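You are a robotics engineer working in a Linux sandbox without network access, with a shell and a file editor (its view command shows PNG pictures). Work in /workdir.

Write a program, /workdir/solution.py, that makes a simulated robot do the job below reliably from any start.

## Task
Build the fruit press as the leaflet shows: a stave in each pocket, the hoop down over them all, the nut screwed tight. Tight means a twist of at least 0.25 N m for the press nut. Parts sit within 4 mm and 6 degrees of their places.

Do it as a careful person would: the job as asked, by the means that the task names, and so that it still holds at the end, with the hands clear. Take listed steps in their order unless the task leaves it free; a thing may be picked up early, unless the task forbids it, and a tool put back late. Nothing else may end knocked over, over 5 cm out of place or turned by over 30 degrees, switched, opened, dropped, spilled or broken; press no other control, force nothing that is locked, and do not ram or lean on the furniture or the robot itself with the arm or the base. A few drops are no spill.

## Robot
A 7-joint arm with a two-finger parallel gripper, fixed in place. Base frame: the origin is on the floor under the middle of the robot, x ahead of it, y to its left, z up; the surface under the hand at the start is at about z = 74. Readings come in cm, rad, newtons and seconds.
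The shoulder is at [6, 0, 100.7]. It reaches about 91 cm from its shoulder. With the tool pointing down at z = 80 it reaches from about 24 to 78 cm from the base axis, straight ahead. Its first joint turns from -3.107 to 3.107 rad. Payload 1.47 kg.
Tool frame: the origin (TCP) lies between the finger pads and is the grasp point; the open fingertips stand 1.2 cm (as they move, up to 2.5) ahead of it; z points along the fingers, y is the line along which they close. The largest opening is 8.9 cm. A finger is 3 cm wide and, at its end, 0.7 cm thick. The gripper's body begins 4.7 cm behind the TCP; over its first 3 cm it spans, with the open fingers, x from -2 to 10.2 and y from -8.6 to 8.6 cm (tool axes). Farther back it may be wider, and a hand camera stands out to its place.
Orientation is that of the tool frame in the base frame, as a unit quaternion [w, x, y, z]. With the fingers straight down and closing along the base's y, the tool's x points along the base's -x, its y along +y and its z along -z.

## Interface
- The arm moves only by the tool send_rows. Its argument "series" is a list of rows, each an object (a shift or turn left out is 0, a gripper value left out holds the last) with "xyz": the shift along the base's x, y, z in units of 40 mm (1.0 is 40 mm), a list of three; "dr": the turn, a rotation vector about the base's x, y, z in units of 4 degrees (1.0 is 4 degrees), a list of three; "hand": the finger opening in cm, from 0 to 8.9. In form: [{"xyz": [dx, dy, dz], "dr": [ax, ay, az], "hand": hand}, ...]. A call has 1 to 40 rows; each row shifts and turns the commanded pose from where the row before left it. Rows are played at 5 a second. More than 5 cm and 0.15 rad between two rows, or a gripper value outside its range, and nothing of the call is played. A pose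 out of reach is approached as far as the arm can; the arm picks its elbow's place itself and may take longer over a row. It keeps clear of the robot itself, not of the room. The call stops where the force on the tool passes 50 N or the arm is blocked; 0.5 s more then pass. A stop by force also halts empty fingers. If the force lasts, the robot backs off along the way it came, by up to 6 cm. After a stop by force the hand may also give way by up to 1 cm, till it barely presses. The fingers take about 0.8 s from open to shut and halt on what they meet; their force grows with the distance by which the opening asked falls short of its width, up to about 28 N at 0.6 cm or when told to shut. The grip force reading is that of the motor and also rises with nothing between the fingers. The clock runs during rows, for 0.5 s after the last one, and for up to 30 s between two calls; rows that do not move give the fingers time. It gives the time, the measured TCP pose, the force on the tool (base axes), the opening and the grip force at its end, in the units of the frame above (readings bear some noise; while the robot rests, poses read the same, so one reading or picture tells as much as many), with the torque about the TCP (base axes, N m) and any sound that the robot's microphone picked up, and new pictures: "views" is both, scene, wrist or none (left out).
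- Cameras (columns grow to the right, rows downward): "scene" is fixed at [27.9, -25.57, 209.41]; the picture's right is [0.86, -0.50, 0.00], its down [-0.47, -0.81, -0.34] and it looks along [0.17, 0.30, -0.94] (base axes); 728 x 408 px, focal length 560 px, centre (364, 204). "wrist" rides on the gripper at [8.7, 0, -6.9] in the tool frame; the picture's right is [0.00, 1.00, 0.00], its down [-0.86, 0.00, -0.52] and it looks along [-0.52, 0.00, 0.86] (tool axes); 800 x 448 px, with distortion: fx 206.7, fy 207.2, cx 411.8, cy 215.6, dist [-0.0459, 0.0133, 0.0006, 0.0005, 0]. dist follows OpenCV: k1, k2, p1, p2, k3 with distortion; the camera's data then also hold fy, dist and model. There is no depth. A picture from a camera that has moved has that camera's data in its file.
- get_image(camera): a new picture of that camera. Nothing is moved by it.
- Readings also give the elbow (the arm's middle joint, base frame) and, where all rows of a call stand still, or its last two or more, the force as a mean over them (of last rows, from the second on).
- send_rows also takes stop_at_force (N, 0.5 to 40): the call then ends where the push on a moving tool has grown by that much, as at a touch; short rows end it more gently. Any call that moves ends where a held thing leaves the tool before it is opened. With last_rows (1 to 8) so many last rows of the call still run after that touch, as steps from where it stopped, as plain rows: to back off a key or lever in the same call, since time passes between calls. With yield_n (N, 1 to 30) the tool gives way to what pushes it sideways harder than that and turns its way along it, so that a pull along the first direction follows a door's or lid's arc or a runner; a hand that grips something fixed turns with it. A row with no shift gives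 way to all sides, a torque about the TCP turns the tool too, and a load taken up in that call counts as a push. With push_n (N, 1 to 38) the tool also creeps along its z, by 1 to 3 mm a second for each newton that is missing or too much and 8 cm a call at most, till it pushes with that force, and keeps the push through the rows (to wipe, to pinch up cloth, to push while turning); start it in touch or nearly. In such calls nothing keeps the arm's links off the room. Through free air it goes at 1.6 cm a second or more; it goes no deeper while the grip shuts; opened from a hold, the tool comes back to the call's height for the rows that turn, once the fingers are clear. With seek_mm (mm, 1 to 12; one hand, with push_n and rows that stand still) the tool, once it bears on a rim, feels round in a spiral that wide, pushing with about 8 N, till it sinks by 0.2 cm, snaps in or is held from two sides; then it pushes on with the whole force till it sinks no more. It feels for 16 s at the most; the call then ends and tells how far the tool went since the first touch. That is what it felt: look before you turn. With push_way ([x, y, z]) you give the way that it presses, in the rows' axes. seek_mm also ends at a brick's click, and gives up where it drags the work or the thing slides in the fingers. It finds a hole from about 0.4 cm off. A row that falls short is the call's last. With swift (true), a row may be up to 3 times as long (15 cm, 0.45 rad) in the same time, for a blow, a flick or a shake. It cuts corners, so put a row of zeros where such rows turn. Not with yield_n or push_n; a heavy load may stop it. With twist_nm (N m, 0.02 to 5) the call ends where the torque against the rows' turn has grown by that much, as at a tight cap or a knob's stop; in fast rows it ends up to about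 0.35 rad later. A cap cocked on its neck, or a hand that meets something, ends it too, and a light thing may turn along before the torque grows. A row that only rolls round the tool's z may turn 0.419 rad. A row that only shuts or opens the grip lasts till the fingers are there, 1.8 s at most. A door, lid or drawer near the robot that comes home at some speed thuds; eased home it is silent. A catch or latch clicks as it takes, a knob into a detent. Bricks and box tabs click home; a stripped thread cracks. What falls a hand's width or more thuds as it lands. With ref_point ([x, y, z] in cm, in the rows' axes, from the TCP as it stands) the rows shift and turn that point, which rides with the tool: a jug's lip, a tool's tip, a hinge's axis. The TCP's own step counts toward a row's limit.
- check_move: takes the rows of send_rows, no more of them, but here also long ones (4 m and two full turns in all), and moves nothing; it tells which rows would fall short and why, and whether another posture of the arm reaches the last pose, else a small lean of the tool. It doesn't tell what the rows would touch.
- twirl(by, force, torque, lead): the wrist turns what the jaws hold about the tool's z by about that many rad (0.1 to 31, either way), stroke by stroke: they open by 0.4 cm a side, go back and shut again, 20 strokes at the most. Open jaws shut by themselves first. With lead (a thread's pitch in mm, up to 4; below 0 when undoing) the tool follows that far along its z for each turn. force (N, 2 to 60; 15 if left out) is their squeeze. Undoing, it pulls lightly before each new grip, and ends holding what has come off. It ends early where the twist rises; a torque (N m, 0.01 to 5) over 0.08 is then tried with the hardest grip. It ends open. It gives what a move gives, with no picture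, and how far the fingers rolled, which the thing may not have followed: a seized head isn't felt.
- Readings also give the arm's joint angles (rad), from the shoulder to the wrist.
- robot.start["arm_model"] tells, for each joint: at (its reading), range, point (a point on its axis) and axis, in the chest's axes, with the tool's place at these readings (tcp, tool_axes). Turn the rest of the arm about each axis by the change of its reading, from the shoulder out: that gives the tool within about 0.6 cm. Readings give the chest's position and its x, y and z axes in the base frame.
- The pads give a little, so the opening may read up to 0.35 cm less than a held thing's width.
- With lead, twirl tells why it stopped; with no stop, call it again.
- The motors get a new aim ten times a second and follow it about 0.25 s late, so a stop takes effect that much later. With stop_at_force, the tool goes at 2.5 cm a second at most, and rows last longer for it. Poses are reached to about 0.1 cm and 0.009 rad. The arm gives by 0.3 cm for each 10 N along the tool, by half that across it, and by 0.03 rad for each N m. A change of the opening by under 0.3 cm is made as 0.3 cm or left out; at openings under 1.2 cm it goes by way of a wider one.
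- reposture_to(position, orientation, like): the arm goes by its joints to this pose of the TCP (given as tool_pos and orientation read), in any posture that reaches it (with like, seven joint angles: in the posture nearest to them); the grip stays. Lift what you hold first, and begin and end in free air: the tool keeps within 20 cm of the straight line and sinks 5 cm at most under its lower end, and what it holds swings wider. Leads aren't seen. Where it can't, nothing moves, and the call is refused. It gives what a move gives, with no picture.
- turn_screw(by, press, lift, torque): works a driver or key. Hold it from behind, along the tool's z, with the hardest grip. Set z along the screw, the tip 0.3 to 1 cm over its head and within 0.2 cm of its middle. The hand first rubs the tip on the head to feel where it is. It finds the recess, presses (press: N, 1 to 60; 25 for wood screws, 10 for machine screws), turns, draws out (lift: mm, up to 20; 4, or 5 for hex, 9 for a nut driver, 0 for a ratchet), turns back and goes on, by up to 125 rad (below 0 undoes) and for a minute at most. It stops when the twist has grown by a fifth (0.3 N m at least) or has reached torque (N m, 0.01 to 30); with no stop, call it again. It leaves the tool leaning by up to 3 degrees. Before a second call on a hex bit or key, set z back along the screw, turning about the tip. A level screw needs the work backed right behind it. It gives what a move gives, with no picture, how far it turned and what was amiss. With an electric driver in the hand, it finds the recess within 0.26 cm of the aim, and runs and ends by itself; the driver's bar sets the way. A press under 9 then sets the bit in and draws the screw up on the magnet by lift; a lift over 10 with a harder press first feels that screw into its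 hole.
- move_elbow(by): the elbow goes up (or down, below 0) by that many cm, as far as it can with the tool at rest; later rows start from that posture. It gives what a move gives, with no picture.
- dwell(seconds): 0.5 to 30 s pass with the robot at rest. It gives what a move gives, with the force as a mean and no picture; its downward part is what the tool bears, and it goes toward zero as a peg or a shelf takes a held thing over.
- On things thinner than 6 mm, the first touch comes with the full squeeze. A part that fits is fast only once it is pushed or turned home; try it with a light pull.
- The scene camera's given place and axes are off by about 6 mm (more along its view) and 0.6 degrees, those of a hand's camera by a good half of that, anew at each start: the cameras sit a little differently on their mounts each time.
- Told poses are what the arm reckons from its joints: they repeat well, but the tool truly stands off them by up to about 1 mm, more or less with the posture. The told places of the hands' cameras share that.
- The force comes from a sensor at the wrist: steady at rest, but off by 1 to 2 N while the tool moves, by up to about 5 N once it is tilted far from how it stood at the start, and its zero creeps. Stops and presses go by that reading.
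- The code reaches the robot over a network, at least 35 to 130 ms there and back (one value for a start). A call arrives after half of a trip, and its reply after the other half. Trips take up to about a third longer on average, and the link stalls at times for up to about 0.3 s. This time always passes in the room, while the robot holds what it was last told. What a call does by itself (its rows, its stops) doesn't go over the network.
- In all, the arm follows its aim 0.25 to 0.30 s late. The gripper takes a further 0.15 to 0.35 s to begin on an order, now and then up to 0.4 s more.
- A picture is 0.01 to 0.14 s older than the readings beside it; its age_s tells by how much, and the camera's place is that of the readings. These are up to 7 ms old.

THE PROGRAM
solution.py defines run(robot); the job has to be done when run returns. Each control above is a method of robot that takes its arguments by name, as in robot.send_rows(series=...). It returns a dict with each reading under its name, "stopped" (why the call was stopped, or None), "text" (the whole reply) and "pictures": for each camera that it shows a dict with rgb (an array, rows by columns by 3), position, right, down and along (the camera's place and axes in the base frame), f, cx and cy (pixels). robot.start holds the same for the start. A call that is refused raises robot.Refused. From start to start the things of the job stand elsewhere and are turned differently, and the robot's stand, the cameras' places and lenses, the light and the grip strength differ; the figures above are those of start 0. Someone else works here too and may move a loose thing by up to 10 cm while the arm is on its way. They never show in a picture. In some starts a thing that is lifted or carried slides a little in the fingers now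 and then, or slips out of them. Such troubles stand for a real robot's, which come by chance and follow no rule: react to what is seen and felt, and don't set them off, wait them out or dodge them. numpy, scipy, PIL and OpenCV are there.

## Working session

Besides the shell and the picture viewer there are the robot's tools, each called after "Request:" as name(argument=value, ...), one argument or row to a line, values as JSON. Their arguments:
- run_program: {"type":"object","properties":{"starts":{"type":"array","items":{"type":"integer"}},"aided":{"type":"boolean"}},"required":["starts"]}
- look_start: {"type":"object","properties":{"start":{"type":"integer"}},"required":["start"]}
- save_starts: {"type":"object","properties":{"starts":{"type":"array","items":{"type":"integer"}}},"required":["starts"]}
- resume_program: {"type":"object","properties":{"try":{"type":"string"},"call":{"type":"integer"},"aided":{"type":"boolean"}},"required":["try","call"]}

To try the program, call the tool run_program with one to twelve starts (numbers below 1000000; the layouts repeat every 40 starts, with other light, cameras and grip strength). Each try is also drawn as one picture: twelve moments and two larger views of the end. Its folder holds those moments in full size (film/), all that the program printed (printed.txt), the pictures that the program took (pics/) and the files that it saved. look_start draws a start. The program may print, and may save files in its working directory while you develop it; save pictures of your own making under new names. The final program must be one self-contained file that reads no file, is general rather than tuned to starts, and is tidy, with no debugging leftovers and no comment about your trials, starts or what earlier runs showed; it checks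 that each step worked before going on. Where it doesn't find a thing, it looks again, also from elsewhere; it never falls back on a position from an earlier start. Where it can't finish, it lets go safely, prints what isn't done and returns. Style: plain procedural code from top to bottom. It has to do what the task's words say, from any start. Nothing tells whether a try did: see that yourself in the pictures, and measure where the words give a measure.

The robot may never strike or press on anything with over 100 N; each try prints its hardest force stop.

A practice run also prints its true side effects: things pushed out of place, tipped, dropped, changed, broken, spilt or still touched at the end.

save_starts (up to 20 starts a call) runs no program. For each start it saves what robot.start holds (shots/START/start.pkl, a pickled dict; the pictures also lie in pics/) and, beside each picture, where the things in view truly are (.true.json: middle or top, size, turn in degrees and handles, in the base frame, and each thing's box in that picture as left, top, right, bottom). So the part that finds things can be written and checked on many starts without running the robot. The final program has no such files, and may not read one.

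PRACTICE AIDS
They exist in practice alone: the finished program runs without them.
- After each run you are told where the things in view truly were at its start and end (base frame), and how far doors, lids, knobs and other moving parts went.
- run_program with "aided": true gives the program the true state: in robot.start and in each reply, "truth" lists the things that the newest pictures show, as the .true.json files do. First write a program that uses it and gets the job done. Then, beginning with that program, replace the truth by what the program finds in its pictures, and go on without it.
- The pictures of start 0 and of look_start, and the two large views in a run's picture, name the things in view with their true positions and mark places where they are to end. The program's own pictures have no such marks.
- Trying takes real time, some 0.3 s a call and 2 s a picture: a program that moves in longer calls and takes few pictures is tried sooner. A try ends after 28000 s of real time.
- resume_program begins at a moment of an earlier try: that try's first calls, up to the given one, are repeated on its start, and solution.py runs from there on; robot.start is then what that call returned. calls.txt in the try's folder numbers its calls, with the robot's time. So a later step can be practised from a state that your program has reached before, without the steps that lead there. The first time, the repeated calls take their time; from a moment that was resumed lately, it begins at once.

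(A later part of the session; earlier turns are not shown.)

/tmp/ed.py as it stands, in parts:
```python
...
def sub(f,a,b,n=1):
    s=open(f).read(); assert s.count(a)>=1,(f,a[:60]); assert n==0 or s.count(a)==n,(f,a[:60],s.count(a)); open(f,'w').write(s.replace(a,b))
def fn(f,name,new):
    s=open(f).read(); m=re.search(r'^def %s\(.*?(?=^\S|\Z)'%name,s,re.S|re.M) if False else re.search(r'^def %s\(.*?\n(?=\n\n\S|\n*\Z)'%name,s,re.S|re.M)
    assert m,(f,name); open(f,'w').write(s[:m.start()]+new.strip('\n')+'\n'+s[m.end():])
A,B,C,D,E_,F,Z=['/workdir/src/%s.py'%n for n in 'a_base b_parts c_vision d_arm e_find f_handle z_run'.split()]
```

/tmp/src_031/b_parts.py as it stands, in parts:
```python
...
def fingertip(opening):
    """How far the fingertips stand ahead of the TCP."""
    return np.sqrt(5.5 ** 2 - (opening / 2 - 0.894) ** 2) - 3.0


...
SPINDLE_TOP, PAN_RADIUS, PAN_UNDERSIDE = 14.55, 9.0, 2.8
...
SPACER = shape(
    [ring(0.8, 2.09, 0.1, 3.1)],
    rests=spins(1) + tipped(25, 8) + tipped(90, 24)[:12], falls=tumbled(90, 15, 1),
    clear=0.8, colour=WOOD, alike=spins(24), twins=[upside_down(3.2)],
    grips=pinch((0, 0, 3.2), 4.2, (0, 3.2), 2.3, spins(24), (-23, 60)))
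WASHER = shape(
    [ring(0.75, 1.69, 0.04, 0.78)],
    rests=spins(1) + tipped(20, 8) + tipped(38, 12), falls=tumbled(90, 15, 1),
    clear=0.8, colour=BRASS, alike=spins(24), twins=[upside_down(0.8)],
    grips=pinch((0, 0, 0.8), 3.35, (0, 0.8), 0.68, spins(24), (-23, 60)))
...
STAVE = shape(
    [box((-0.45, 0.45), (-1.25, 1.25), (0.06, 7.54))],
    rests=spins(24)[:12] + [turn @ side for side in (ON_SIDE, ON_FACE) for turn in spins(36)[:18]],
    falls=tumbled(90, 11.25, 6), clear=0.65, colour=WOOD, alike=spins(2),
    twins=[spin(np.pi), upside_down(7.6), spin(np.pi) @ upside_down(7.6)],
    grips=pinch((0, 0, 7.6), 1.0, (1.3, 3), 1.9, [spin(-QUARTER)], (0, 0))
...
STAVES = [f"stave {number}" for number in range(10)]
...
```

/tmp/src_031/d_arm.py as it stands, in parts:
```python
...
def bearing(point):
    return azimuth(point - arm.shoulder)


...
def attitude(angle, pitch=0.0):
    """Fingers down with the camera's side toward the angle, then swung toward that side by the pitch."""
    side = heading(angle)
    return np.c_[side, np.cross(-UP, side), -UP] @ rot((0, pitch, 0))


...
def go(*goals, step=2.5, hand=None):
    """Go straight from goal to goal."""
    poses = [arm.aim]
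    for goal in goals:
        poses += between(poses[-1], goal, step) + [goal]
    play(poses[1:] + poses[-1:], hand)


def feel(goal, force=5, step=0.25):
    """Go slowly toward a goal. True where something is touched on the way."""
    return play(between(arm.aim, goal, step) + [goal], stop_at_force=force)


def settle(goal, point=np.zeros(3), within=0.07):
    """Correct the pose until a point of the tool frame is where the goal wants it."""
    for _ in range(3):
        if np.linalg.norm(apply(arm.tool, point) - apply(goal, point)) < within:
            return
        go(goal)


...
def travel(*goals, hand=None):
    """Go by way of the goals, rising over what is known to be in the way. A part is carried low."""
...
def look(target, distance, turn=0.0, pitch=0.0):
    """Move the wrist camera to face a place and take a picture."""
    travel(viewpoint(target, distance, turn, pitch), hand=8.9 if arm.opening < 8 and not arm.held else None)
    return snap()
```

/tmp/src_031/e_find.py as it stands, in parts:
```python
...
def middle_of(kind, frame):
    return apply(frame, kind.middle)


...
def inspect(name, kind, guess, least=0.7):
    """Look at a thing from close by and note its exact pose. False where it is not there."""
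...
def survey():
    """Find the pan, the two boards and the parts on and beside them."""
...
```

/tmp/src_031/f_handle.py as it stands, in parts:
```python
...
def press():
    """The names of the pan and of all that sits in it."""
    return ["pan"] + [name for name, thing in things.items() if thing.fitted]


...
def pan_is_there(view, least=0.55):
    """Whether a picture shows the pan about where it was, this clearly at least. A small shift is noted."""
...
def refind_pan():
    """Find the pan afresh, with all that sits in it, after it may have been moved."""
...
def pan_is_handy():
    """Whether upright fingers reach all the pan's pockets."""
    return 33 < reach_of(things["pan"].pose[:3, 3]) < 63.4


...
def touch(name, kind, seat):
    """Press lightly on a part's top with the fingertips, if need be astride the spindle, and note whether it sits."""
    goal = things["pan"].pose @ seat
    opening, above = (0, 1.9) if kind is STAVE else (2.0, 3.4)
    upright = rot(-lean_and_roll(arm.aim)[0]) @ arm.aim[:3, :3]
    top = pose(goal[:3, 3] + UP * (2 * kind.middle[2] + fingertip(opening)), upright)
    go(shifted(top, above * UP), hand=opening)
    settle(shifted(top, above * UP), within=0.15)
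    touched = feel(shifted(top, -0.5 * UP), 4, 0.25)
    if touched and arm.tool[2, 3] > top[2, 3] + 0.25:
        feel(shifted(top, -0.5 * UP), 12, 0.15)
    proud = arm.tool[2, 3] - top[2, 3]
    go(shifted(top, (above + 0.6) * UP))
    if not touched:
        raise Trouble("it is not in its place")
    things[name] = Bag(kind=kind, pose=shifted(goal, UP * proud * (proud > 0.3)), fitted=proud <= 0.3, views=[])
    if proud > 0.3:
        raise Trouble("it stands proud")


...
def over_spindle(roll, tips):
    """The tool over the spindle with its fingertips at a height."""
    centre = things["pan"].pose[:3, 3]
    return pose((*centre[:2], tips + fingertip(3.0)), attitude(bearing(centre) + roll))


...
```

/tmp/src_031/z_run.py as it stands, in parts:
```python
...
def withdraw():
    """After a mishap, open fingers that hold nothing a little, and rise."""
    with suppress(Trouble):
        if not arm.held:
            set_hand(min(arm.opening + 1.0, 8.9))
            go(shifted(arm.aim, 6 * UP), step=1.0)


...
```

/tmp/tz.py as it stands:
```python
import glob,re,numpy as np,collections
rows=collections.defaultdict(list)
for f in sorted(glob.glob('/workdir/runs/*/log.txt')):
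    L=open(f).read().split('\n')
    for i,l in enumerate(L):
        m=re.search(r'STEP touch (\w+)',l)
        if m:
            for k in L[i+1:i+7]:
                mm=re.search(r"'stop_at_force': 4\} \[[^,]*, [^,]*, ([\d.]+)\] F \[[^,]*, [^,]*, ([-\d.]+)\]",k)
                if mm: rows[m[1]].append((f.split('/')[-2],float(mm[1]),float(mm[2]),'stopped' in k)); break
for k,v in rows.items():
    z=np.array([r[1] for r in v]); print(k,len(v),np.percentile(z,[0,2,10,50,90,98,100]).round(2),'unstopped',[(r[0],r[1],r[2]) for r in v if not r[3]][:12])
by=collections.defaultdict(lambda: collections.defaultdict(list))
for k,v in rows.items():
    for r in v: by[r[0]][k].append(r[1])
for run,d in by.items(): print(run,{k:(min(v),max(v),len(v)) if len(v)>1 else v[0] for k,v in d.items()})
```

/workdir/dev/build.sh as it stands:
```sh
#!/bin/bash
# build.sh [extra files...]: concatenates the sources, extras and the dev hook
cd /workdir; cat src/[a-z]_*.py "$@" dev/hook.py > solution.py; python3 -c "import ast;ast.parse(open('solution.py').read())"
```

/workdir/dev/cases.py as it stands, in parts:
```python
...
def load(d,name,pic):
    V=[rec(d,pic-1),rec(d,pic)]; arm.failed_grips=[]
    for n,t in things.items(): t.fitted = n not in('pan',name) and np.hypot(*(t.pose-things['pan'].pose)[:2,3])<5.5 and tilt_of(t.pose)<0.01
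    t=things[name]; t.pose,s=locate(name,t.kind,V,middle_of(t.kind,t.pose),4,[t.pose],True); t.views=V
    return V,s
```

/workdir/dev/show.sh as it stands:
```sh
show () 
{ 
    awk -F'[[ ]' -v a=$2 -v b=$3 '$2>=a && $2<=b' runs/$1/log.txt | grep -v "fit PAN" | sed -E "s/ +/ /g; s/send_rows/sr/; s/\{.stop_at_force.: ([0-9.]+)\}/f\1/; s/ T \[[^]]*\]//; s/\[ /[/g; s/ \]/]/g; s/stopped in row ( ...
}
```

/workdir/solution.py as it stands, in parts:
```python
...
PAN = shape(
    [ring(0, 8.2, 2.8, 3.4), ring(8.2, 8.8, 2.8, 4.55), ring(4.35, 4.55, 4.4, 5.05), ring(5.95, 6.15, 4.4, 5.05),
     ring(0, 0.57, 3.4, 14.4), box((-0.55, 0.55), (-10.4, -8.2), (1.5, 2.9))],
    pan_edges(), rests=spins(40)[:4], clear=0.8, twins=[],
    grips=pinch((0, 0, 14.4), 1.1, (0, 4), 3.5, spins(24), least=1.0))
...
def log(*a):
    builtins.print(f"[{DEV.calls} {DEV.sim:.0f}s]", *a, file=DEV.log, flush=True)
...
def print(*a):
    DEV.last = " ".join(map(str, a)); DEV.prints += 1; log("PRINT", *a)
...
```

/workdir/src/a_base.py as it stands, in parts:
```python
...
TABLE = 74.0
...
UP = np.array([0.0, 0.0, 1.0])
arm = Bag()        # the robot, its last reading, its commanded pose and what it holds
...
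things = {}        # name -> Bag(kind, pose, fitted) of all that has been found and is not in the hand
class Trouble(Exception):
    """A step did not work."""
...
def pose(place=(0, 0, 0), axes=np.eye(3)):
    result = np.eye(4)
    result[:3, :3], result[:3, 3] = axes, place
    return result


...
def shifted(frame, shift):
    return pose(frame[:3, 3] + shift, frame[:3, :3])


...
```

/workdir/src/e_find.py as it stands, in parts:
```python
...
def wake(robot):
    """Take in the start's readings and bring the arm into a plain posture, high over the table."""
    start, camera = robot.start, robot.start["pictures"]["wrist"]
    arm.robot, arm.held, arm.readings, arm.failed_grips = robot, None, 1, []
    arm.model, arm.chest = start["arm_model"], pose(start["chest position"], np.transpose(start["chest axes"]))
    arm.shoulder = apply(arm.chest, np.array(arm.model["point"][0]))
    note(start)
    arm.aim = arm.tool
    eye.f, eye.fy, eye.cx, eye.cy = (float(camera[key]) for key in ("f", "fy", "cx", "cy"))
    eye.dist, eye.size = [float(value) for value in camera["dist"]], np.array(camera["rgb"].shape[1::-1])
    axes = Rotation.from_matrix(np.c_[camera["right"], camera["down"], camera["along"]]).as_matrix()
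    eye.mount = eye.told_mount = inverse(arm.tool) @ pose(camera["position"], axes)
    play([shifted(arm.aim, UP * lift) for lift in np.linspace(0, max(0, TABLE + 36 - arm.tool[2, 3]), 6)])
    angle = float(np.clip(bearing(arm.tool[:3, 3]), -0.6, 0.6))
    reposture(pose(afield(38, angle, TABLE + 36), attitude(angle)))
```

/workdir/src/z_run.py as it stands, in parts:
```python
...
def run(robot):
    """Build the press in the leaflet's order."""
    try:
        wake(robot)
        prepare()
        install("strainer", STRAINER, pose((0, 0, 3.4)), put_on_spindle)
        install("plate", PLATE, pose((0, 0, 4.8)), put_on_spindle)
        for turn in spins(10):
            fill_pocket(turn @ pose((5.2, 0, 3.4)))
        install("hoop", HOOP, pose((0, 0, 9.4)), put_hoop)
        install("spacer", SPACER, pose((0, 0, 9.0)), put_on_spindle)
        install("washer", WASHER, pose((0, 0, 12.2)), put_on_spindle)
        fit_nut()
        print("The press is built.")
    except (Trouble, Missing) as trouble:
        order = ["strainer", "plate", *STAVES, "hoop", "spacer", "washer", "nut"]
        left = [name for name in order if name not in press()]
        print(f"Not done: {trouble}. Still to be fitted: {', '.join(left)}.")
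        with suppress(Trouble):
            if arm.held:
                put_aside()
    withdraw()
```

```bash
cd /workdir && . dev/show.sh; show 032_start86 44 94 | grep -v "fit " | cut -c1-110; sed -n '/^def hand_solids/,/^BODY/p' solution.py
```

```text
[44 158s] sr 22 [57.52, 18.9, 92.7] F [0.0, 0.5, -0.9] w 2.33 J [0.6 0.1 -0.2 2.1 0. 0.7 0.1] 
[45 158s] pic 14
[45 158s] HANG strainer [57.87 19.01 89.45 15.32 0.27] -> [57.86 19.01 89.25 15.32 0.25] 1.11
[45 158s] STEP insert 
[46 160s] sr 5 [57.49, 18.77, 92.44] F [-0.2, 0.4, -0.7] w 2.33 J [0.6 0.1 -0.2 2.1 0. 0.7 0.1] 
[47 161s] sr 3 [57.39, 18.77, 92.44] F [-0.1, 0.7, -0.8] w 2.33 J [0.6 0.1 -0.2 2.1 0. 0.7 0.1] 
[48 164s] sr 14 f5 [57.42, 18.77, 90.86] F [0.4, 0.6, -0.8] w 2.33 J [0.6 0.2 -0.2 2.1 0. 0.6 0.1] 
[49 164s] pic 15
[49 164s] STEP lower 
[50 171s] sr 29 f7 [57.42, 18.79, 83.88] F [-0.1, 0.3, -0.7] w 2.33 J [0.6 0.3 -0.2 2.2 0.1 0.4 0.] 
[50 171s] STEP let_go 
[51 172s] sr 1 [57.43, 18.79, 83.89] F [-0.1, 0.4, 0.5] w 3.29 J [0.6 0.3 -0.2 2.2 0.1 0.4 0.] 
[52 174s] sr 8 [57.41, 18.76, 88.89] F [0.2, 0.2, 0.1] w 3.29 J [0.6 0.2 -0.2 2.1 0. 0.6 0.] 
[52 174s] STEP see_seated strainer
[53 174s] pic 16
[53 174s] STEP install plate
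[53 174s] STEP inspect plate
[54 176s] sr 4 [57.41, 18.77, 93.8] F [-0.2, 0.2, -0.2] w 3.29 J [0.6 0.1 -0.2 2.1 0. 0.7 0.1] 
[55 181s] sr 20 [82.14, -3.73, 81.55] F [-0.6, -0.1, -0.1] w 8.88 J [0.7 1.3 -1. 1.6 -0. -0.2 1.2] 
[56 181s] pic 17
[57 184s] move_elbow 0 {'by': 10} [82.1, -3.6, 81.51] F [-0.2, -0.1, -0.3] w 8.88 J [0.7 1.3 -0.8 1.5 1.1 -0.2
[58 188s] sr 12 f10 [82.02, -3.68, 86.43] F [-0.4, -0.1, -0.3] w 8.88 J [0.7 1.2 -0.9 1.6 0.5 -0.2 0.5] 
[59 191s] reposture_to 0 [82.04, -3.69, 86.54] F [-0.2, 0.3, -0.1] w 8.88 J [0.1 0.8 -0.1 1.5 -1.9 0.4 2.2] 
[60 195s] sr 14 [84.28, -6.57, 84.23] F [-0.1, 0.6, 0.0] w 8.88 J [-0.5 1. 0.6 1.3 -0.9 0.4 0.5] 
[61 195s] pic 18
[61 195s] LOCATE plate 4 [88.29 -7.22 74.94 0.23 0.01] 1.06 0s truth off 0.32 tilt 0 next []
[61 195s] PLAN plate [88.29 -7.22 74.94 0.23 0.01] w 3.0 pitch 30 goal [57.75 18.91 78.8 15.81 0.] True
[61 195s] STEP grasp plate
[62 196s] move_elbow 0 {'by': 10} [84.28, -6.55, 84.24] F [-0.1, 0.1, -0.1] w 8.88 J [-0.3 0.9 0.3 1.3 -0.5 0.
[63 197s] sr 2 [84.23, -6.53, 85.73] F [-0.1, 0.3, 0.1] w 8.88 J [-0.3 0.9 0.3 1.3 -0.5 0.4 0.3] 
[64 200s] sr 7 [84.36, -7.23, 85.83] F [0.0, 0.2, 0.0] w 4.56 J [-0.3 1. 0.4 1.2 -0.4 0.5 0.1] 
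[65 200s] pic 19
[66 202s] sr 4 [86.32, -7.17, 82.35] F [-0.2, 0.5, 0.0] w 4.56 J [-0.3 1.1 0.4 1. -0.4 0.6 0.1] 
[67 204s] sr 11 f6 [87.85, -7.17, 79.84] F [0.1, 0.3, -0.2] w 4.56 J [-0.3 1.2 0.4 0.8 -0.4 0.6 0.] 
[68 206s] sr 3 [87.84, -7.18, 79.82] F [-0.1, 0.4, -0.1] w 4.56 J [-0.3 1.2 0.4 0.8 -0.4 0.6 0.] 
[69 207s] sr 1 [87.84, -7.18, 79.82] F [-0.2, 0.5, 0.0] w 2.93 J [-0.3 1.2 0.4 0.8 -0.4 0.6 0.] 
[70 208s] sr 4 [87.86, -7.13, 81.0] F [0.3, 0.5, -0.5] w 2.93 J [-0.3 1.2 0.4 0.8 -0.4 0.6 0.] 
[70 208s] STEP hover 
[71 214s] sr 28 [57.22, 18.79, 94.29] F [0.3, 0.7, -0.7] w 2.88 J [-0.3 0. 0.6 2.3 -0.1 0.3 0.2] 
[72 214s] pic 20
[72 214s] HANG plate [57.65 18.94 89.41 15.89 0.25] -> [57.49 18.93 88.36 15.71 0.76] 0.84
[72 214s] STEP insert 
[73 216s] sr 5 [57.43, 18.86, 94.9] F [0.1, 0.3, -0.8] w 2.88 J [-0.3 0. 0.6 2.3 -0.1 0.3 0.2] 
[74 220s] sr 14 f5 [57.45, 18.85, 93.35] F [-0.1, 0.4, -0.8] w 2.88 J [-0.3 0. 0.6 2.3 -0.2 0.3 0.2] 
[75 220s] pic 21
[75 220s] STEP lower 
[76 228s] sr 36 f7 [57.47, 18.84, 84.98] F [0.0, 0.9, -0.4] w 2.88 J [-0. 0.3 0.3 2.3 -0.7 0.1 0.7] 
[76 228s] STEP let_go 
[77 229s] sr 1 [57.47, 18.84, 84.99] F [0.0, 0.7, 0.3] w 3.84 J [-0. 0.3 0.3 2.3 -0.7 0.1 0.7] 
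[78 232s] sr 8 [57.41, 18.87, 89.87] F [0.2, 0.6, 0.0] w 3.84 J [-0.2 0.1 0.5 2.3 -0.4 0.2 0.4] 
[78 232s] STEP see_seated plate
[79 232s] pic 22
[79 232s] STEP install stave 1
[79 232s] PLAN stave 1 [47.18 32.55 74.97 -136.44 0.01] w 1.0 pitch 0 goal [62.18 21.62 77.4 -149.26 0.] True
[79 232s] STEP grasp stave 1
[80 233s] move_elbow 0 {'by': 10} [57.42, 18.87, 89.88] F [0.4, 0.6, 0.1] w 3.84 J [-0.2 0.1 0.5 2.3 -0.4 0.2 
[81 234s] sr 3 [57.47, 18.9, 93.88] F [0.2, 0.6, -0.2] w 3.84 J [-0.3 0. 0.6 2.3 -0.2 0.3 0.2] 
[82 238s] sr 18 [47.13, 32.48, 90.23] F [0.2, 0.6, 0.2] w 2.64 J [0. 0.3 0.7 1.9 -0.2 1. 1.6] 
[83 238s] pic 23
[84 240s] sr 4 [47.15, 32.53, 86.14] F [0.3, 0.6, 0.3] w 2.64 J [0.1 0.4 0.7 2. -0.3 0.9 1.7] 
[85 242s] sr 11 f6 [47.2, 32.55, 83.14] F [0.2, 0.7, 0.3] w 2.64 J [0.1 0.4 0.6 2. -0.3 0.8 1.7] 
[86 244s] sr 3 [47.21, 32.55, 83.17] F [0.2, 0.7, 0.3] w 2.64 J [0.1 0.4 0.6 2. -0.3 0.8 1.7] 
[87 245s] sr 1 [47.2, 32.55, 83.16] F [0.2, 0.7, 0.3] w 1.01 J [0.1 0.4 0.6 2. -0.3 0.8 1.7] 
[88 247s] sr 6 [47.17, 32.54, 85.35] F [0.3, 0.3, 0.4] w 1.01 J [0.1 0.4 0.6 2. -0.3 0.9 1.7] 
[88 247s] STEP hover 
[89 248s] move_elbow 0 {'by': 10} [47.24, 32.53, 85.39] F [0.0, 0.6, 0.1] w 1.01 J [0.3 0.3 0.4 2. -0.2 0.9 1.
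[90 253s] sr 20 [66.7, 24.42, 87.97] F [0.1, 0.3, 0.2] w 1.01 J [0.2 0.7 0.2 1.3 -0.2 1.2 1.5] 
[91 253s] pic 24
[91 253s] HANG stave 1 [66.71 24.44 79.78 -148.98 0.17] -> [66.64 24.46 79.78 -148.99 0.2] 0.99
[92 254s] sr 3 [66.82, 24.21, 87.98] F [0.2, 0.7, 0.1] w 1.01 J [0.2 0.7 0.2 1.3 -0.2 1.2 1.5] 
[93 257s] sr 12 f8 [62.29, 21.41, 88.03] F [0.1, 0.7, -0.3] w 1.01 J [0.2 0.5 0.2 1.6 -0.1 1. 1.5] 
[93 257s] STEP insert 
[94 259s] sr 5 [62.3, 21.45, 87.68] F [0.3, 0.6, 0.2] w 1.01 J [0.2 0.5 0.2 1.6 -0.1 1. 1.5] 
def hand_solids(opening):
    """Fingers, knuckles and palm in the tool frame."""
    tip, half = fingertip(opening), opening / 2
    solids = []
    for side in (1, -1):
        for inner, outer, back, front in ((0, 0.7, 1.7, 0), (0, 1.3, 4, 1.7), (0, 2.1, 6.5, 4), (-0.3, 4.2, 9, 5.8)):
            across = sorted((side * (half + inner), side * (half + outer)))
            solids.append(box((-1.5, 1.5), across, (tip - back, tip - front)))
    return solids + [box((-2, 2), (-5, 5), (-9, -4.7))]


def pinch(site, width, patch, depth, turns, seating=(), least=0.4, centring=0.4):
    """The ways to pinch a part at one site, each with the tool's pose in the part's frame.

    site: a point at the top of the gripped faces, which lie across the part's y; patch: their
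    half width and height; depth: how far below the site the fingertips may go; turns: the turns
    of the part that bring like faces there. The tool may be pitched about the closing line;
    seating is the range of pitches, in degrees, with which the part can be put in its place;
    least is the shortest stretch of the faces that the pads must cover.
    """
    spots = np.meshgrid(np.linspace(-patch[0], patch[0], 7), 0, np.linspace(0, patch[1], 25))
    spots = np.stack(spots, -1).reshape(-1, 3)
    brim = np.linspace((-4, 0, 0.1), (4, 0, 0.1), 81)
    tip, grips = fingertip(width), []
    for degrees in np.arange(-90, 91, 7.5):
        pitch = np.radians(degrees)
        for across in np.arange(-2, 2.1, 0.25):
            for spare in (0, 0.35) if seating else (0, 0.35, 0.7, 1.05):
                sunk = depth - spare - 1.5 * abs(np.sin(pitch))
                tool = pose((across, 0, sunk), rot((0, pitch, 0))) @ pose((0, 0, -tip))
                x, _, z = apply(inverse(tool), spots).T
                on_pad = (abs(x) < 1.35) & (z < tip - 0.08) & (z > tip - 2.8)
                contact = np.ptp(z[on_pad]) + (patch[0] == 0) * np.ptp(x[on_pad]) if on_pad.any() else 0
                if contact < least or z.min() < -3:
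                    continue
                x, _, z = apply(inverse(tool), brim).T
                beside = brim[(abs(x) < 1.5) & (z < tip), 0]
                lopsided = abs(beside.mean()) if len(beside) and abs(degrees) < 65 else 0.5
                cost = 0.5 / contact + centring * lopsided + 0.4 * spare + pitch ** 2
                seats = bool(seating) and seating[0] <= degrees <= seating[1]
                grips += [Bag(tool=turn @ pose(site, rot((0, np.pi, 0))) @ tool,
                              width=width, cost=cost, pitch=pitch, seats=seats) for turn in turns]
    return grips


def spins(count):
    return [spin(2 * np.pi * k / count) for k in range(count)]


def upside_down(height):
    return pose((0, 0, height), rot((np.pi, 0, 0)))


def tipped(degrees, directions):
    return [pose(axes=rot(heading(2 * np.pi * k / directions) * np.radians(degrees))) for k in range(directions)]


def tumbled(most, step, turns):
    """Attitudes tipped by up to `most` degrees, `step` degrees apart, each at several turns within a half turn."""
    return [spin(angle) @ pose(axes=rot((0, tip, 0))) @ turn
            for tip in np.radians(np.arange(0, most + 1, step))
            for angle in np.linspace(0, 2 * np.pi, max(1, round(360 * np.sin(tip) / step)), endpoint=False)
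            for turn in spins(2 * turns)[:turns]]


SOCKETS = [(x, y) for y in (-6.4, 0, 6.4) for x in (-4.5, 0, 4.5)] + [(9, 0)]
SPINDLE_TOP, PAN_RADIUS, PAN_UNDERSIDE = 14.55, 9.0, 2.8
QUARTER = np.pi / 2
ON_SIDE = pose(axes=rot((QUARTER, 0, 0)))
ON_FACE = pose(axes=rot((0, QUARTER, 0)))
BODY = [box((-2, 10.4), (-4.5, 4.5), (-12, -4.7)), box((-5.7, 4.5), (-5.7, 5.7), (-28, -7.4))]
```

```bash
cd /workdir && cat >> /tmp/tz.py <<'E'
print('---')
for run,d in by.items():
    m=re.search(r'fit PAN 6 \[\s*(\S+)\s+(\S+)\s+(\S+)',open(f'/workdir/runs/{run}/log.txt').read())
    if m and 'stave' in d: print(run,m[1],m[2],m[3],np.median(d['stave']).round(2))
E
python3 /tmp/tz.py | sed -n '/---/,$p' | sort -k5 -n | column -c 160; sed -n '/^def fit_mount/,/^def wake/p' solution.py
```

```text
def fit_mount(guess, views):
    """Fit the pan's pose and the camera's place on the hand together, from several places around the told one."""
    fits = []
    for x, y in np.ndindex(5, 5):
        eye.mount = shifted(eye.told_mount, (0.45 * (x - 2), 0.45 * (y - 2), 0))
        frame, _ = fit(PAN, guess, views[-1:], (1, 1, 0.3, 0.001, 0.001, 0.2), reaches=(10, 8, 6, 4, 3, 2))
        frame, mark = fit(PAN, levelled(frame, TABLE), views, (1, 1, 0.02, 0.001, 0.001, 0.1),
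                          reaches=(8, 6, 4, 3, 3, 2, 2, 2), mount_doubt=(0.4, 0.4, 0.4, 0.006, 0.006, 0.006))
        fits.append((mark, frame, eye.mount))
    _, frame, eye.mount = max(fits, key=lambda entry: entry[0])
    return fit(PAN, levelled(frame, TABLE), views, (1, 1, 0.02, 0.001, 0.001, 0.1), reaches=(3, 2, 2, 1.5, 1.5, 1.5),
               mount_doubt=(0.4, 0.4, 0.4, 0.006, 0.006, 0.006))[0]


def calibrate(guess):
    """Look at the pan from all sides to learn its pose and the camera's place. False where the pictures disagree."""
    things["pan"] = pan = Bag(kind=PAN, pose=guess, fitted=False)
    target = guess[:3, 3] + 4 * UP
    pan.views = [look(target, distance, turn, pitch) for distance, turn, pitch in
                 ((24, -2.2, 0), (24, -1.57, -0.4), (24, 0, 0.54), (24, 1.57, -0.4), (24, 2.0, 0), (30, 0, 0.54))]
    frame = levelled(fit_mount(guess, pan.views), TABLE)
    pan.pose = face_spout(frame, pan.views, spins(10))
    marks = [agreement(PAN, frame, [view]) for view in pan.views]
    return min(marks) > 0.8 * max(*marks, PAN.clear)


def find_pan():
    """Look over the table for the pan and calibrate on it. Returns the picture in which it was found."""
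    for angle in (0, 0.7, -0.7, 1.4, -1.4) * 2:
        place = afield(52, angle, TABLE)
        view = look(place, 42, pitch=0.75)
        guess, share = locate("pan", PAN, [view], place, 38)
        if share > 0.55 and calibrate(guess):
            return view
        eye.mount = eye.told_mount
    raise Missing("the pan is nowhere to be seen")


def survey():
    """Find the pan, the two boards and the parts on and beside them."""
    things.clear()
    views = [find_pan(), things["pan"].views[-1]]
    centre = things["pan"].pose[:3, 3]
    find("rack", RACK, centre, views, 45)
    rack = things["rack"]
    for name, (x, y) in zip(STAVES, SOCKETS):
        things[name] = Bag(kind=STAVE, pose=rack.pose @ pose((x, y, BOARD - TABLE)), fitted=False, views=rack.views)
    things["clutter"] = Bag(kind=CLUTTER, pose=rack.pose, fitted=False)
    find("tray", TRAY, centre, views, 45)
    tray = things["tray"]
    for name, kind in PARTS.items():
        guess, share = locate(name, kind, tray.views, tray.pose[:3, 3], 24)
        if share < 0.55:
            find(name, kind, tray.pose[:3, 3])
        else:
            things[name] = Bag(kind=kind, pose=guess, fitted=False, views=[])


def wake(robot):
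def fit_mount(g, v):
    DEV.quiet = True; f = _fm(g, v); DEV.quiet = False
    log("    fit PAN 6", ypr(f), np.round([agreement(PAN, f, [x]) for x in v], 2)); return f
_run = run
def run(robot):
    try: _run(Spy(robot))
    except Exception:
        import traceback; print(traceback.format_exc()[-400:])
    builtins.print(DEV.last, "| prints", DEV.prints, "sim", DEV.sim, "calls", DEV.calls, "pics", DEV.n, "real", round(time.time() - DEV.t0))
_hang = hang
def hang(v):
    DEV.quiet = True
    try: p, s = _hang(v)
    finally: DEV.quiet = False
    log("    HANG", arm.held.name, ypr(v.tool @ arm.held.pose), "->", ypr(v.tool @ p), round(float(s), 2)); return p, sbash: column: command not found
```

```bash
cd /workdir && python3 /tmp/tz.py | sed -n '/---/,$p' | sort -k5 -n | paste - - -; python3 - <<'E'
import pickle,glob,numpy as np
from types import SimpleNamespace
np.set_printoptions(precision=3,suppress=True)
import os
for r in ['032_start86']:
    d=pickle.load(open(f'/workdir/runs/{r}/v024.pkl','rb')); e=d['eye']
    print((np.linalg.inv(e['told_mount'])@e['mount'])[:3], e['mount'][:3,3]-e['told_mount'][:3,3])
E
```

```text
---	032_start86 57.74 18.96 73.89 87.09	023_start53 53.89 30.97 73.95 87.38
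023_start50 42.38 29.38 73.98 87.39	023_start51 55.81 35.51 73.98 87.39	024_start10 42.35 29.29 74.03 87.39
022_start14 48.72 -25.8 73.98 87.4	023_start58 57.94 27.43 73.98 87.4	023_start45 47.47 26.03 73.97 87.41
024_start19 57.34 35.49 73.96 87.41	022_start2 48.62 13.32 73.98 87.42	023_start41 50.03 32.99 73.96 87.42
024_start5 47.46 26.09 73.98 87.42	022_start34 54.4 25.17 73.99 87.43	023_start47 46.61 23.98 73.98 87.43
024_start16 53.06 21. 74. 87.43	024_start20 52.15 35.02 74.02 87.43	022_start0 60.62 17.42 74. 87.44
022_start33 46.51 -27.03 74.02 87.46	022_start9 55.17 29.77 73.99 87.46	023_start57 52.31 22.34 74. 87.46
023_start60 52.19 35.04 74.03 87.46	024_start13 53.93 30.94 74.02 87.46	023_start56 53.12 21.01 74.01 87.47
023_start55 44.53 24.72 74.02 87.48	023_start59 57.41 35.5 74. 87.48	
[[ 1.    -0.003  0.01  -0.022]
 [ 0.003  1.    -0.004  0.471]
 [-0.01   0.004  1.    -0.02 ]] [-0.392 -0.022 -0.262]
```

```bash
cd /workdir && sed -n '/^def note/,/^def bearing/p' solution.py | head -50; grep -n "^def over_spindle\|^def touch\|^def found_on_press\|^def prepare\|^def wake\|^def note\|^def fetch_pan" src/*.py
```

```text
def note(reply):
    """Keep the readings of a reply."""
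    w, x, y, z = reply["orientation"]
    arm.tool = pose(reply["tool_pos"], Rotation.from_quat([x, y, z, w]).as_matrix())
    arm.opening = reply["gripper_width"]
    arm.force = np.array(reply["force"])
    arm.torque = np.array(reply["wrist_torque"])
    arm.joints = reply["joint angles"]
    arm.stopped = reply["stopped"]


def call(control, **arguments):
    try:
        note(getattr(arm.robot, control)(**arguments))
    except arm.robot.Refused as refusal:
        raise Trouble(str(refusal)) from None


def reach_of(point):
    return np.hypot(*(point - arm.shoulder)[:2])


def bearing(point):
src/d_arm.py:5:def note(reply):
src/e_find.py:273:def wake(robot):
src/f_handle.py:261:def fetch_pan():
src/f_handle.py:368:def touch(name, kind, seat):
src/f_handle.py:473:def over_spindle(roll, tips):
src/z_run.py:16:def found_on_press(name, kind, seat):
src/z_run.py:45:def prepare():
```

```bash
cd /workdir && python3 - <<'E'
exec(open('dev/ed.py').read())
sub(D,'''    arm.tool = pose(reply["tool_pos"], Rotation''','''    arm.tool = pose(reply["tool_pos"] - arm.height_error * UP, Rotation''')
sub(E_,'''    arm.robot, arm.held, arm.readings, arm.failed_grips = robot, None, 1, []
''','''    arm.robot, arm.held, arm.readings, arm.failed_grips, arm.height_error = robot, None, 1, [], 0.0
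''')
# over_spindle moves up to the pan section
sub(F,'''def over_spindle(roll, tips):
    """The tool over the spindle with its fingertips at a height."""
    centre = things["pan"].pose[:3, 3]
    return pose((*centre[:2], tips + fingertip(3.0)), attitude(bearing(centre) + roll))


''','')
sub(F,'''def fetch_pan():''','''def over_spindle(roll, tips, opening=3.0):
    """The tool over the spindle with its fingertips at a height."""
    centre = things["pan"].pose[:3, 3]
    return pose((*centre[:2], tips + fingertip(opening)), attitude(bearing(centre) + roll))


def check_heights():
    """Touch the spindle's tip to check the heights that the arm tells, and correct them where they are off."""
    top = over_spindle(0, TABLE + SPINDLE_TOP, 0)
    travel(shifted(top, 2 * UP), hand=0)
    settle(shifted(top, 2 * UP), within=0.15)
    touched = feel(shifted(top, -UP), 4, 0.25)
    error = arm.tool[2, 3] - top[2, 3]
    go(shifted(top, 3 * UP))
    if not touched or abs(error) > 0.8:
        raise Trouble("the spindle is not where it was seen")
    if abs(error) > 0.15:
        arm.height_error += error
        arm.aim = shifted(arm.aim, -error * UP)
        raise Trouble(f"the heights were off by {error:.2f} cm")


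def fetch_pan():''')
sub(F,'''    touched = feel(shifted(top, -0.5 * UP), 4, 0.25)
    if touched and arm.tool[2, 3] > top[2, 3] + 0.25:
        feel(shifted(top, -0.5 * UP), 12, 0.15)
''','''    touched = feel(shifted(top, -0.65 * UP), 4, 0.25)
    if touched and arm.tool[2, 3] > top[2, 3] + 0.25:
        feel(shifted(top, -0.65 * UP), 12, 0.15)
''')
fn(Z,'found_on_press','''
def found_on_press(name, kind, seat):
    """Look whether a part that was lost over the pan has dropped into its place. A small one is also felt for."""
    centre = things["pan"].pose[:3, 3]
    if not pan_is_there(look(centre + 4 * UP, 30, pitch=0.3), 0.7):
        refind_pan()
    goal = things["pan"].pose @ seat
    seen = inspect(name, kind, goal, 0.7 if kind in (SPACER, WASHER) else 0.85)
    astray = seen and np.hypot(*(middle_of(kind, things[name].pose) - goal[:3, 3])[:2]) > 1.2
    if kind in (STAVE, SPACER, WASHER) and not astray and pan_is_handy():
        things.pop(name, None)
        above = over_spindle(0, TABLE + SPINDLE_TOP + 3)
        with suppress(Trouble):
            travel(shifted(above, (goal - above)[:3, 3] * (1, 1, 0)))
            touch(name, kind, seat)
    return name in things
''')
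fn(Z,'prepare','''
def prepare():
    """Find everything, with the pan within reach and the heights checked, before a part is taken."""
    for _ in range(7):
        try:
            survey()
            if not pan_is_handy():
                fetch_pan()
            return check_heights()
        except Trouble as trouble:
            print(f"looking round: {trouble}")
            withdraw()
    raise Trouble("the parts were not all found, so nothing has been built")
''')
sub(Z,'''    except (Trouble, Missing) as trouble:
        order''','''    except Exception as trouble:
        order''')
E
grep -n "arm.held = \|arm.held, \|, arm.held =" src/*.py; sed -n '/^def fetch_pan/,/^# ---/p' src/f_handle.py
```

```text
src/d_arm.py:112:        arm.held = None
src/e_find.py:276:    arm.robot, arm.held, arm.readings, arm.failed_grips, arm.height_error = robot, None, 1, [], 0.0
src/f_handle.py:107:    arm.held = Bag(name=name, kind=thing.kind, pose=in_hand, first_pose=in_hand, width=arm.opening)
src/f_handle.py:189:    width, arm.held = arm.opening, None
src/f_handle.py:208:    held, heights = arm.held, terrain(0.25)
src/f_handle.py:333:    held, centre = arm.held, things["pan"].pose[:3, 3]
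src/f_handle.py:516:    arm.held = None
src/f_handle.py:538:    arm.held = Bag(name="nut", kind=NUT, pose=in_hand, width=arm.opening)
def fetch_pan():
    """Slide the pan by its spindle to the nearest free place where it is handy. It is too heavy to lift clear."""
    refind_pan()
    centre, heights = things["pan"].pose[:3, 3], terrain(without=press())
    footprint = skin_of([ring(0, 9.7, 0, 0.1)], 0.7)

    def effort(place):
        crowding = np.mean(heights[cells(footprint + np.linspace(centre, place, 8)[:, None])] > TABLE + 0.5)
        return np.linalg.norm(place - centre) + 500 * crowding + max(0, 4 - inset(place))

    reach = np.clip(reach_of(centre), 36, 62.3)
    place = min((afield(reach, bearing(centre) + angle, TABLE) for angle in np.linspace(-0.2, 0.2, 41)), key=effort)
    choice = next(handy_grips(PAN, things["pan"].pose, terrain(0.25, without=["pan"])), None)
    if not choice:
        raise Trouble("the pan cannot be brought within reach")
    grasp("pan", *choice)
    start = arm.tool
    try:
        go(shifted(arm.aim, 0.35 * UP))
        feel(shifted(arm.aim, place - centre), 25, 0.4)
    finally:
        move_pan(shifted(things["pan"].pose, (arm.tool - start)[:3, 3]))
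        let_go(2.4, 5)
    refind_pan()


# ---------------------------------------------------------------- putting a part in its place
```

```bash
cd /workdir && cat > /tmp/lim.py <<'E'

_fill = fill_pocket
def fill_pocket(seat):
    if sum(n in press() for n in STAVES) >= 3: raise Trouble("enough")
    _fill(seat)
_touch = touch
ONCE = []
def touch(name, kind, seat):
    if sum(n in press() for n in STAVES) == 1 and not ONCE:
        ONCE.append(1); raise Trouble("TEST touch skipped")
    _touch(name, kind, seat)
_ch = check_heights
def check_heights():
    log("STEP check_heights"); _ch()
E
dev/build.sh /tmp/lim.py
```

```text
(no output)
```

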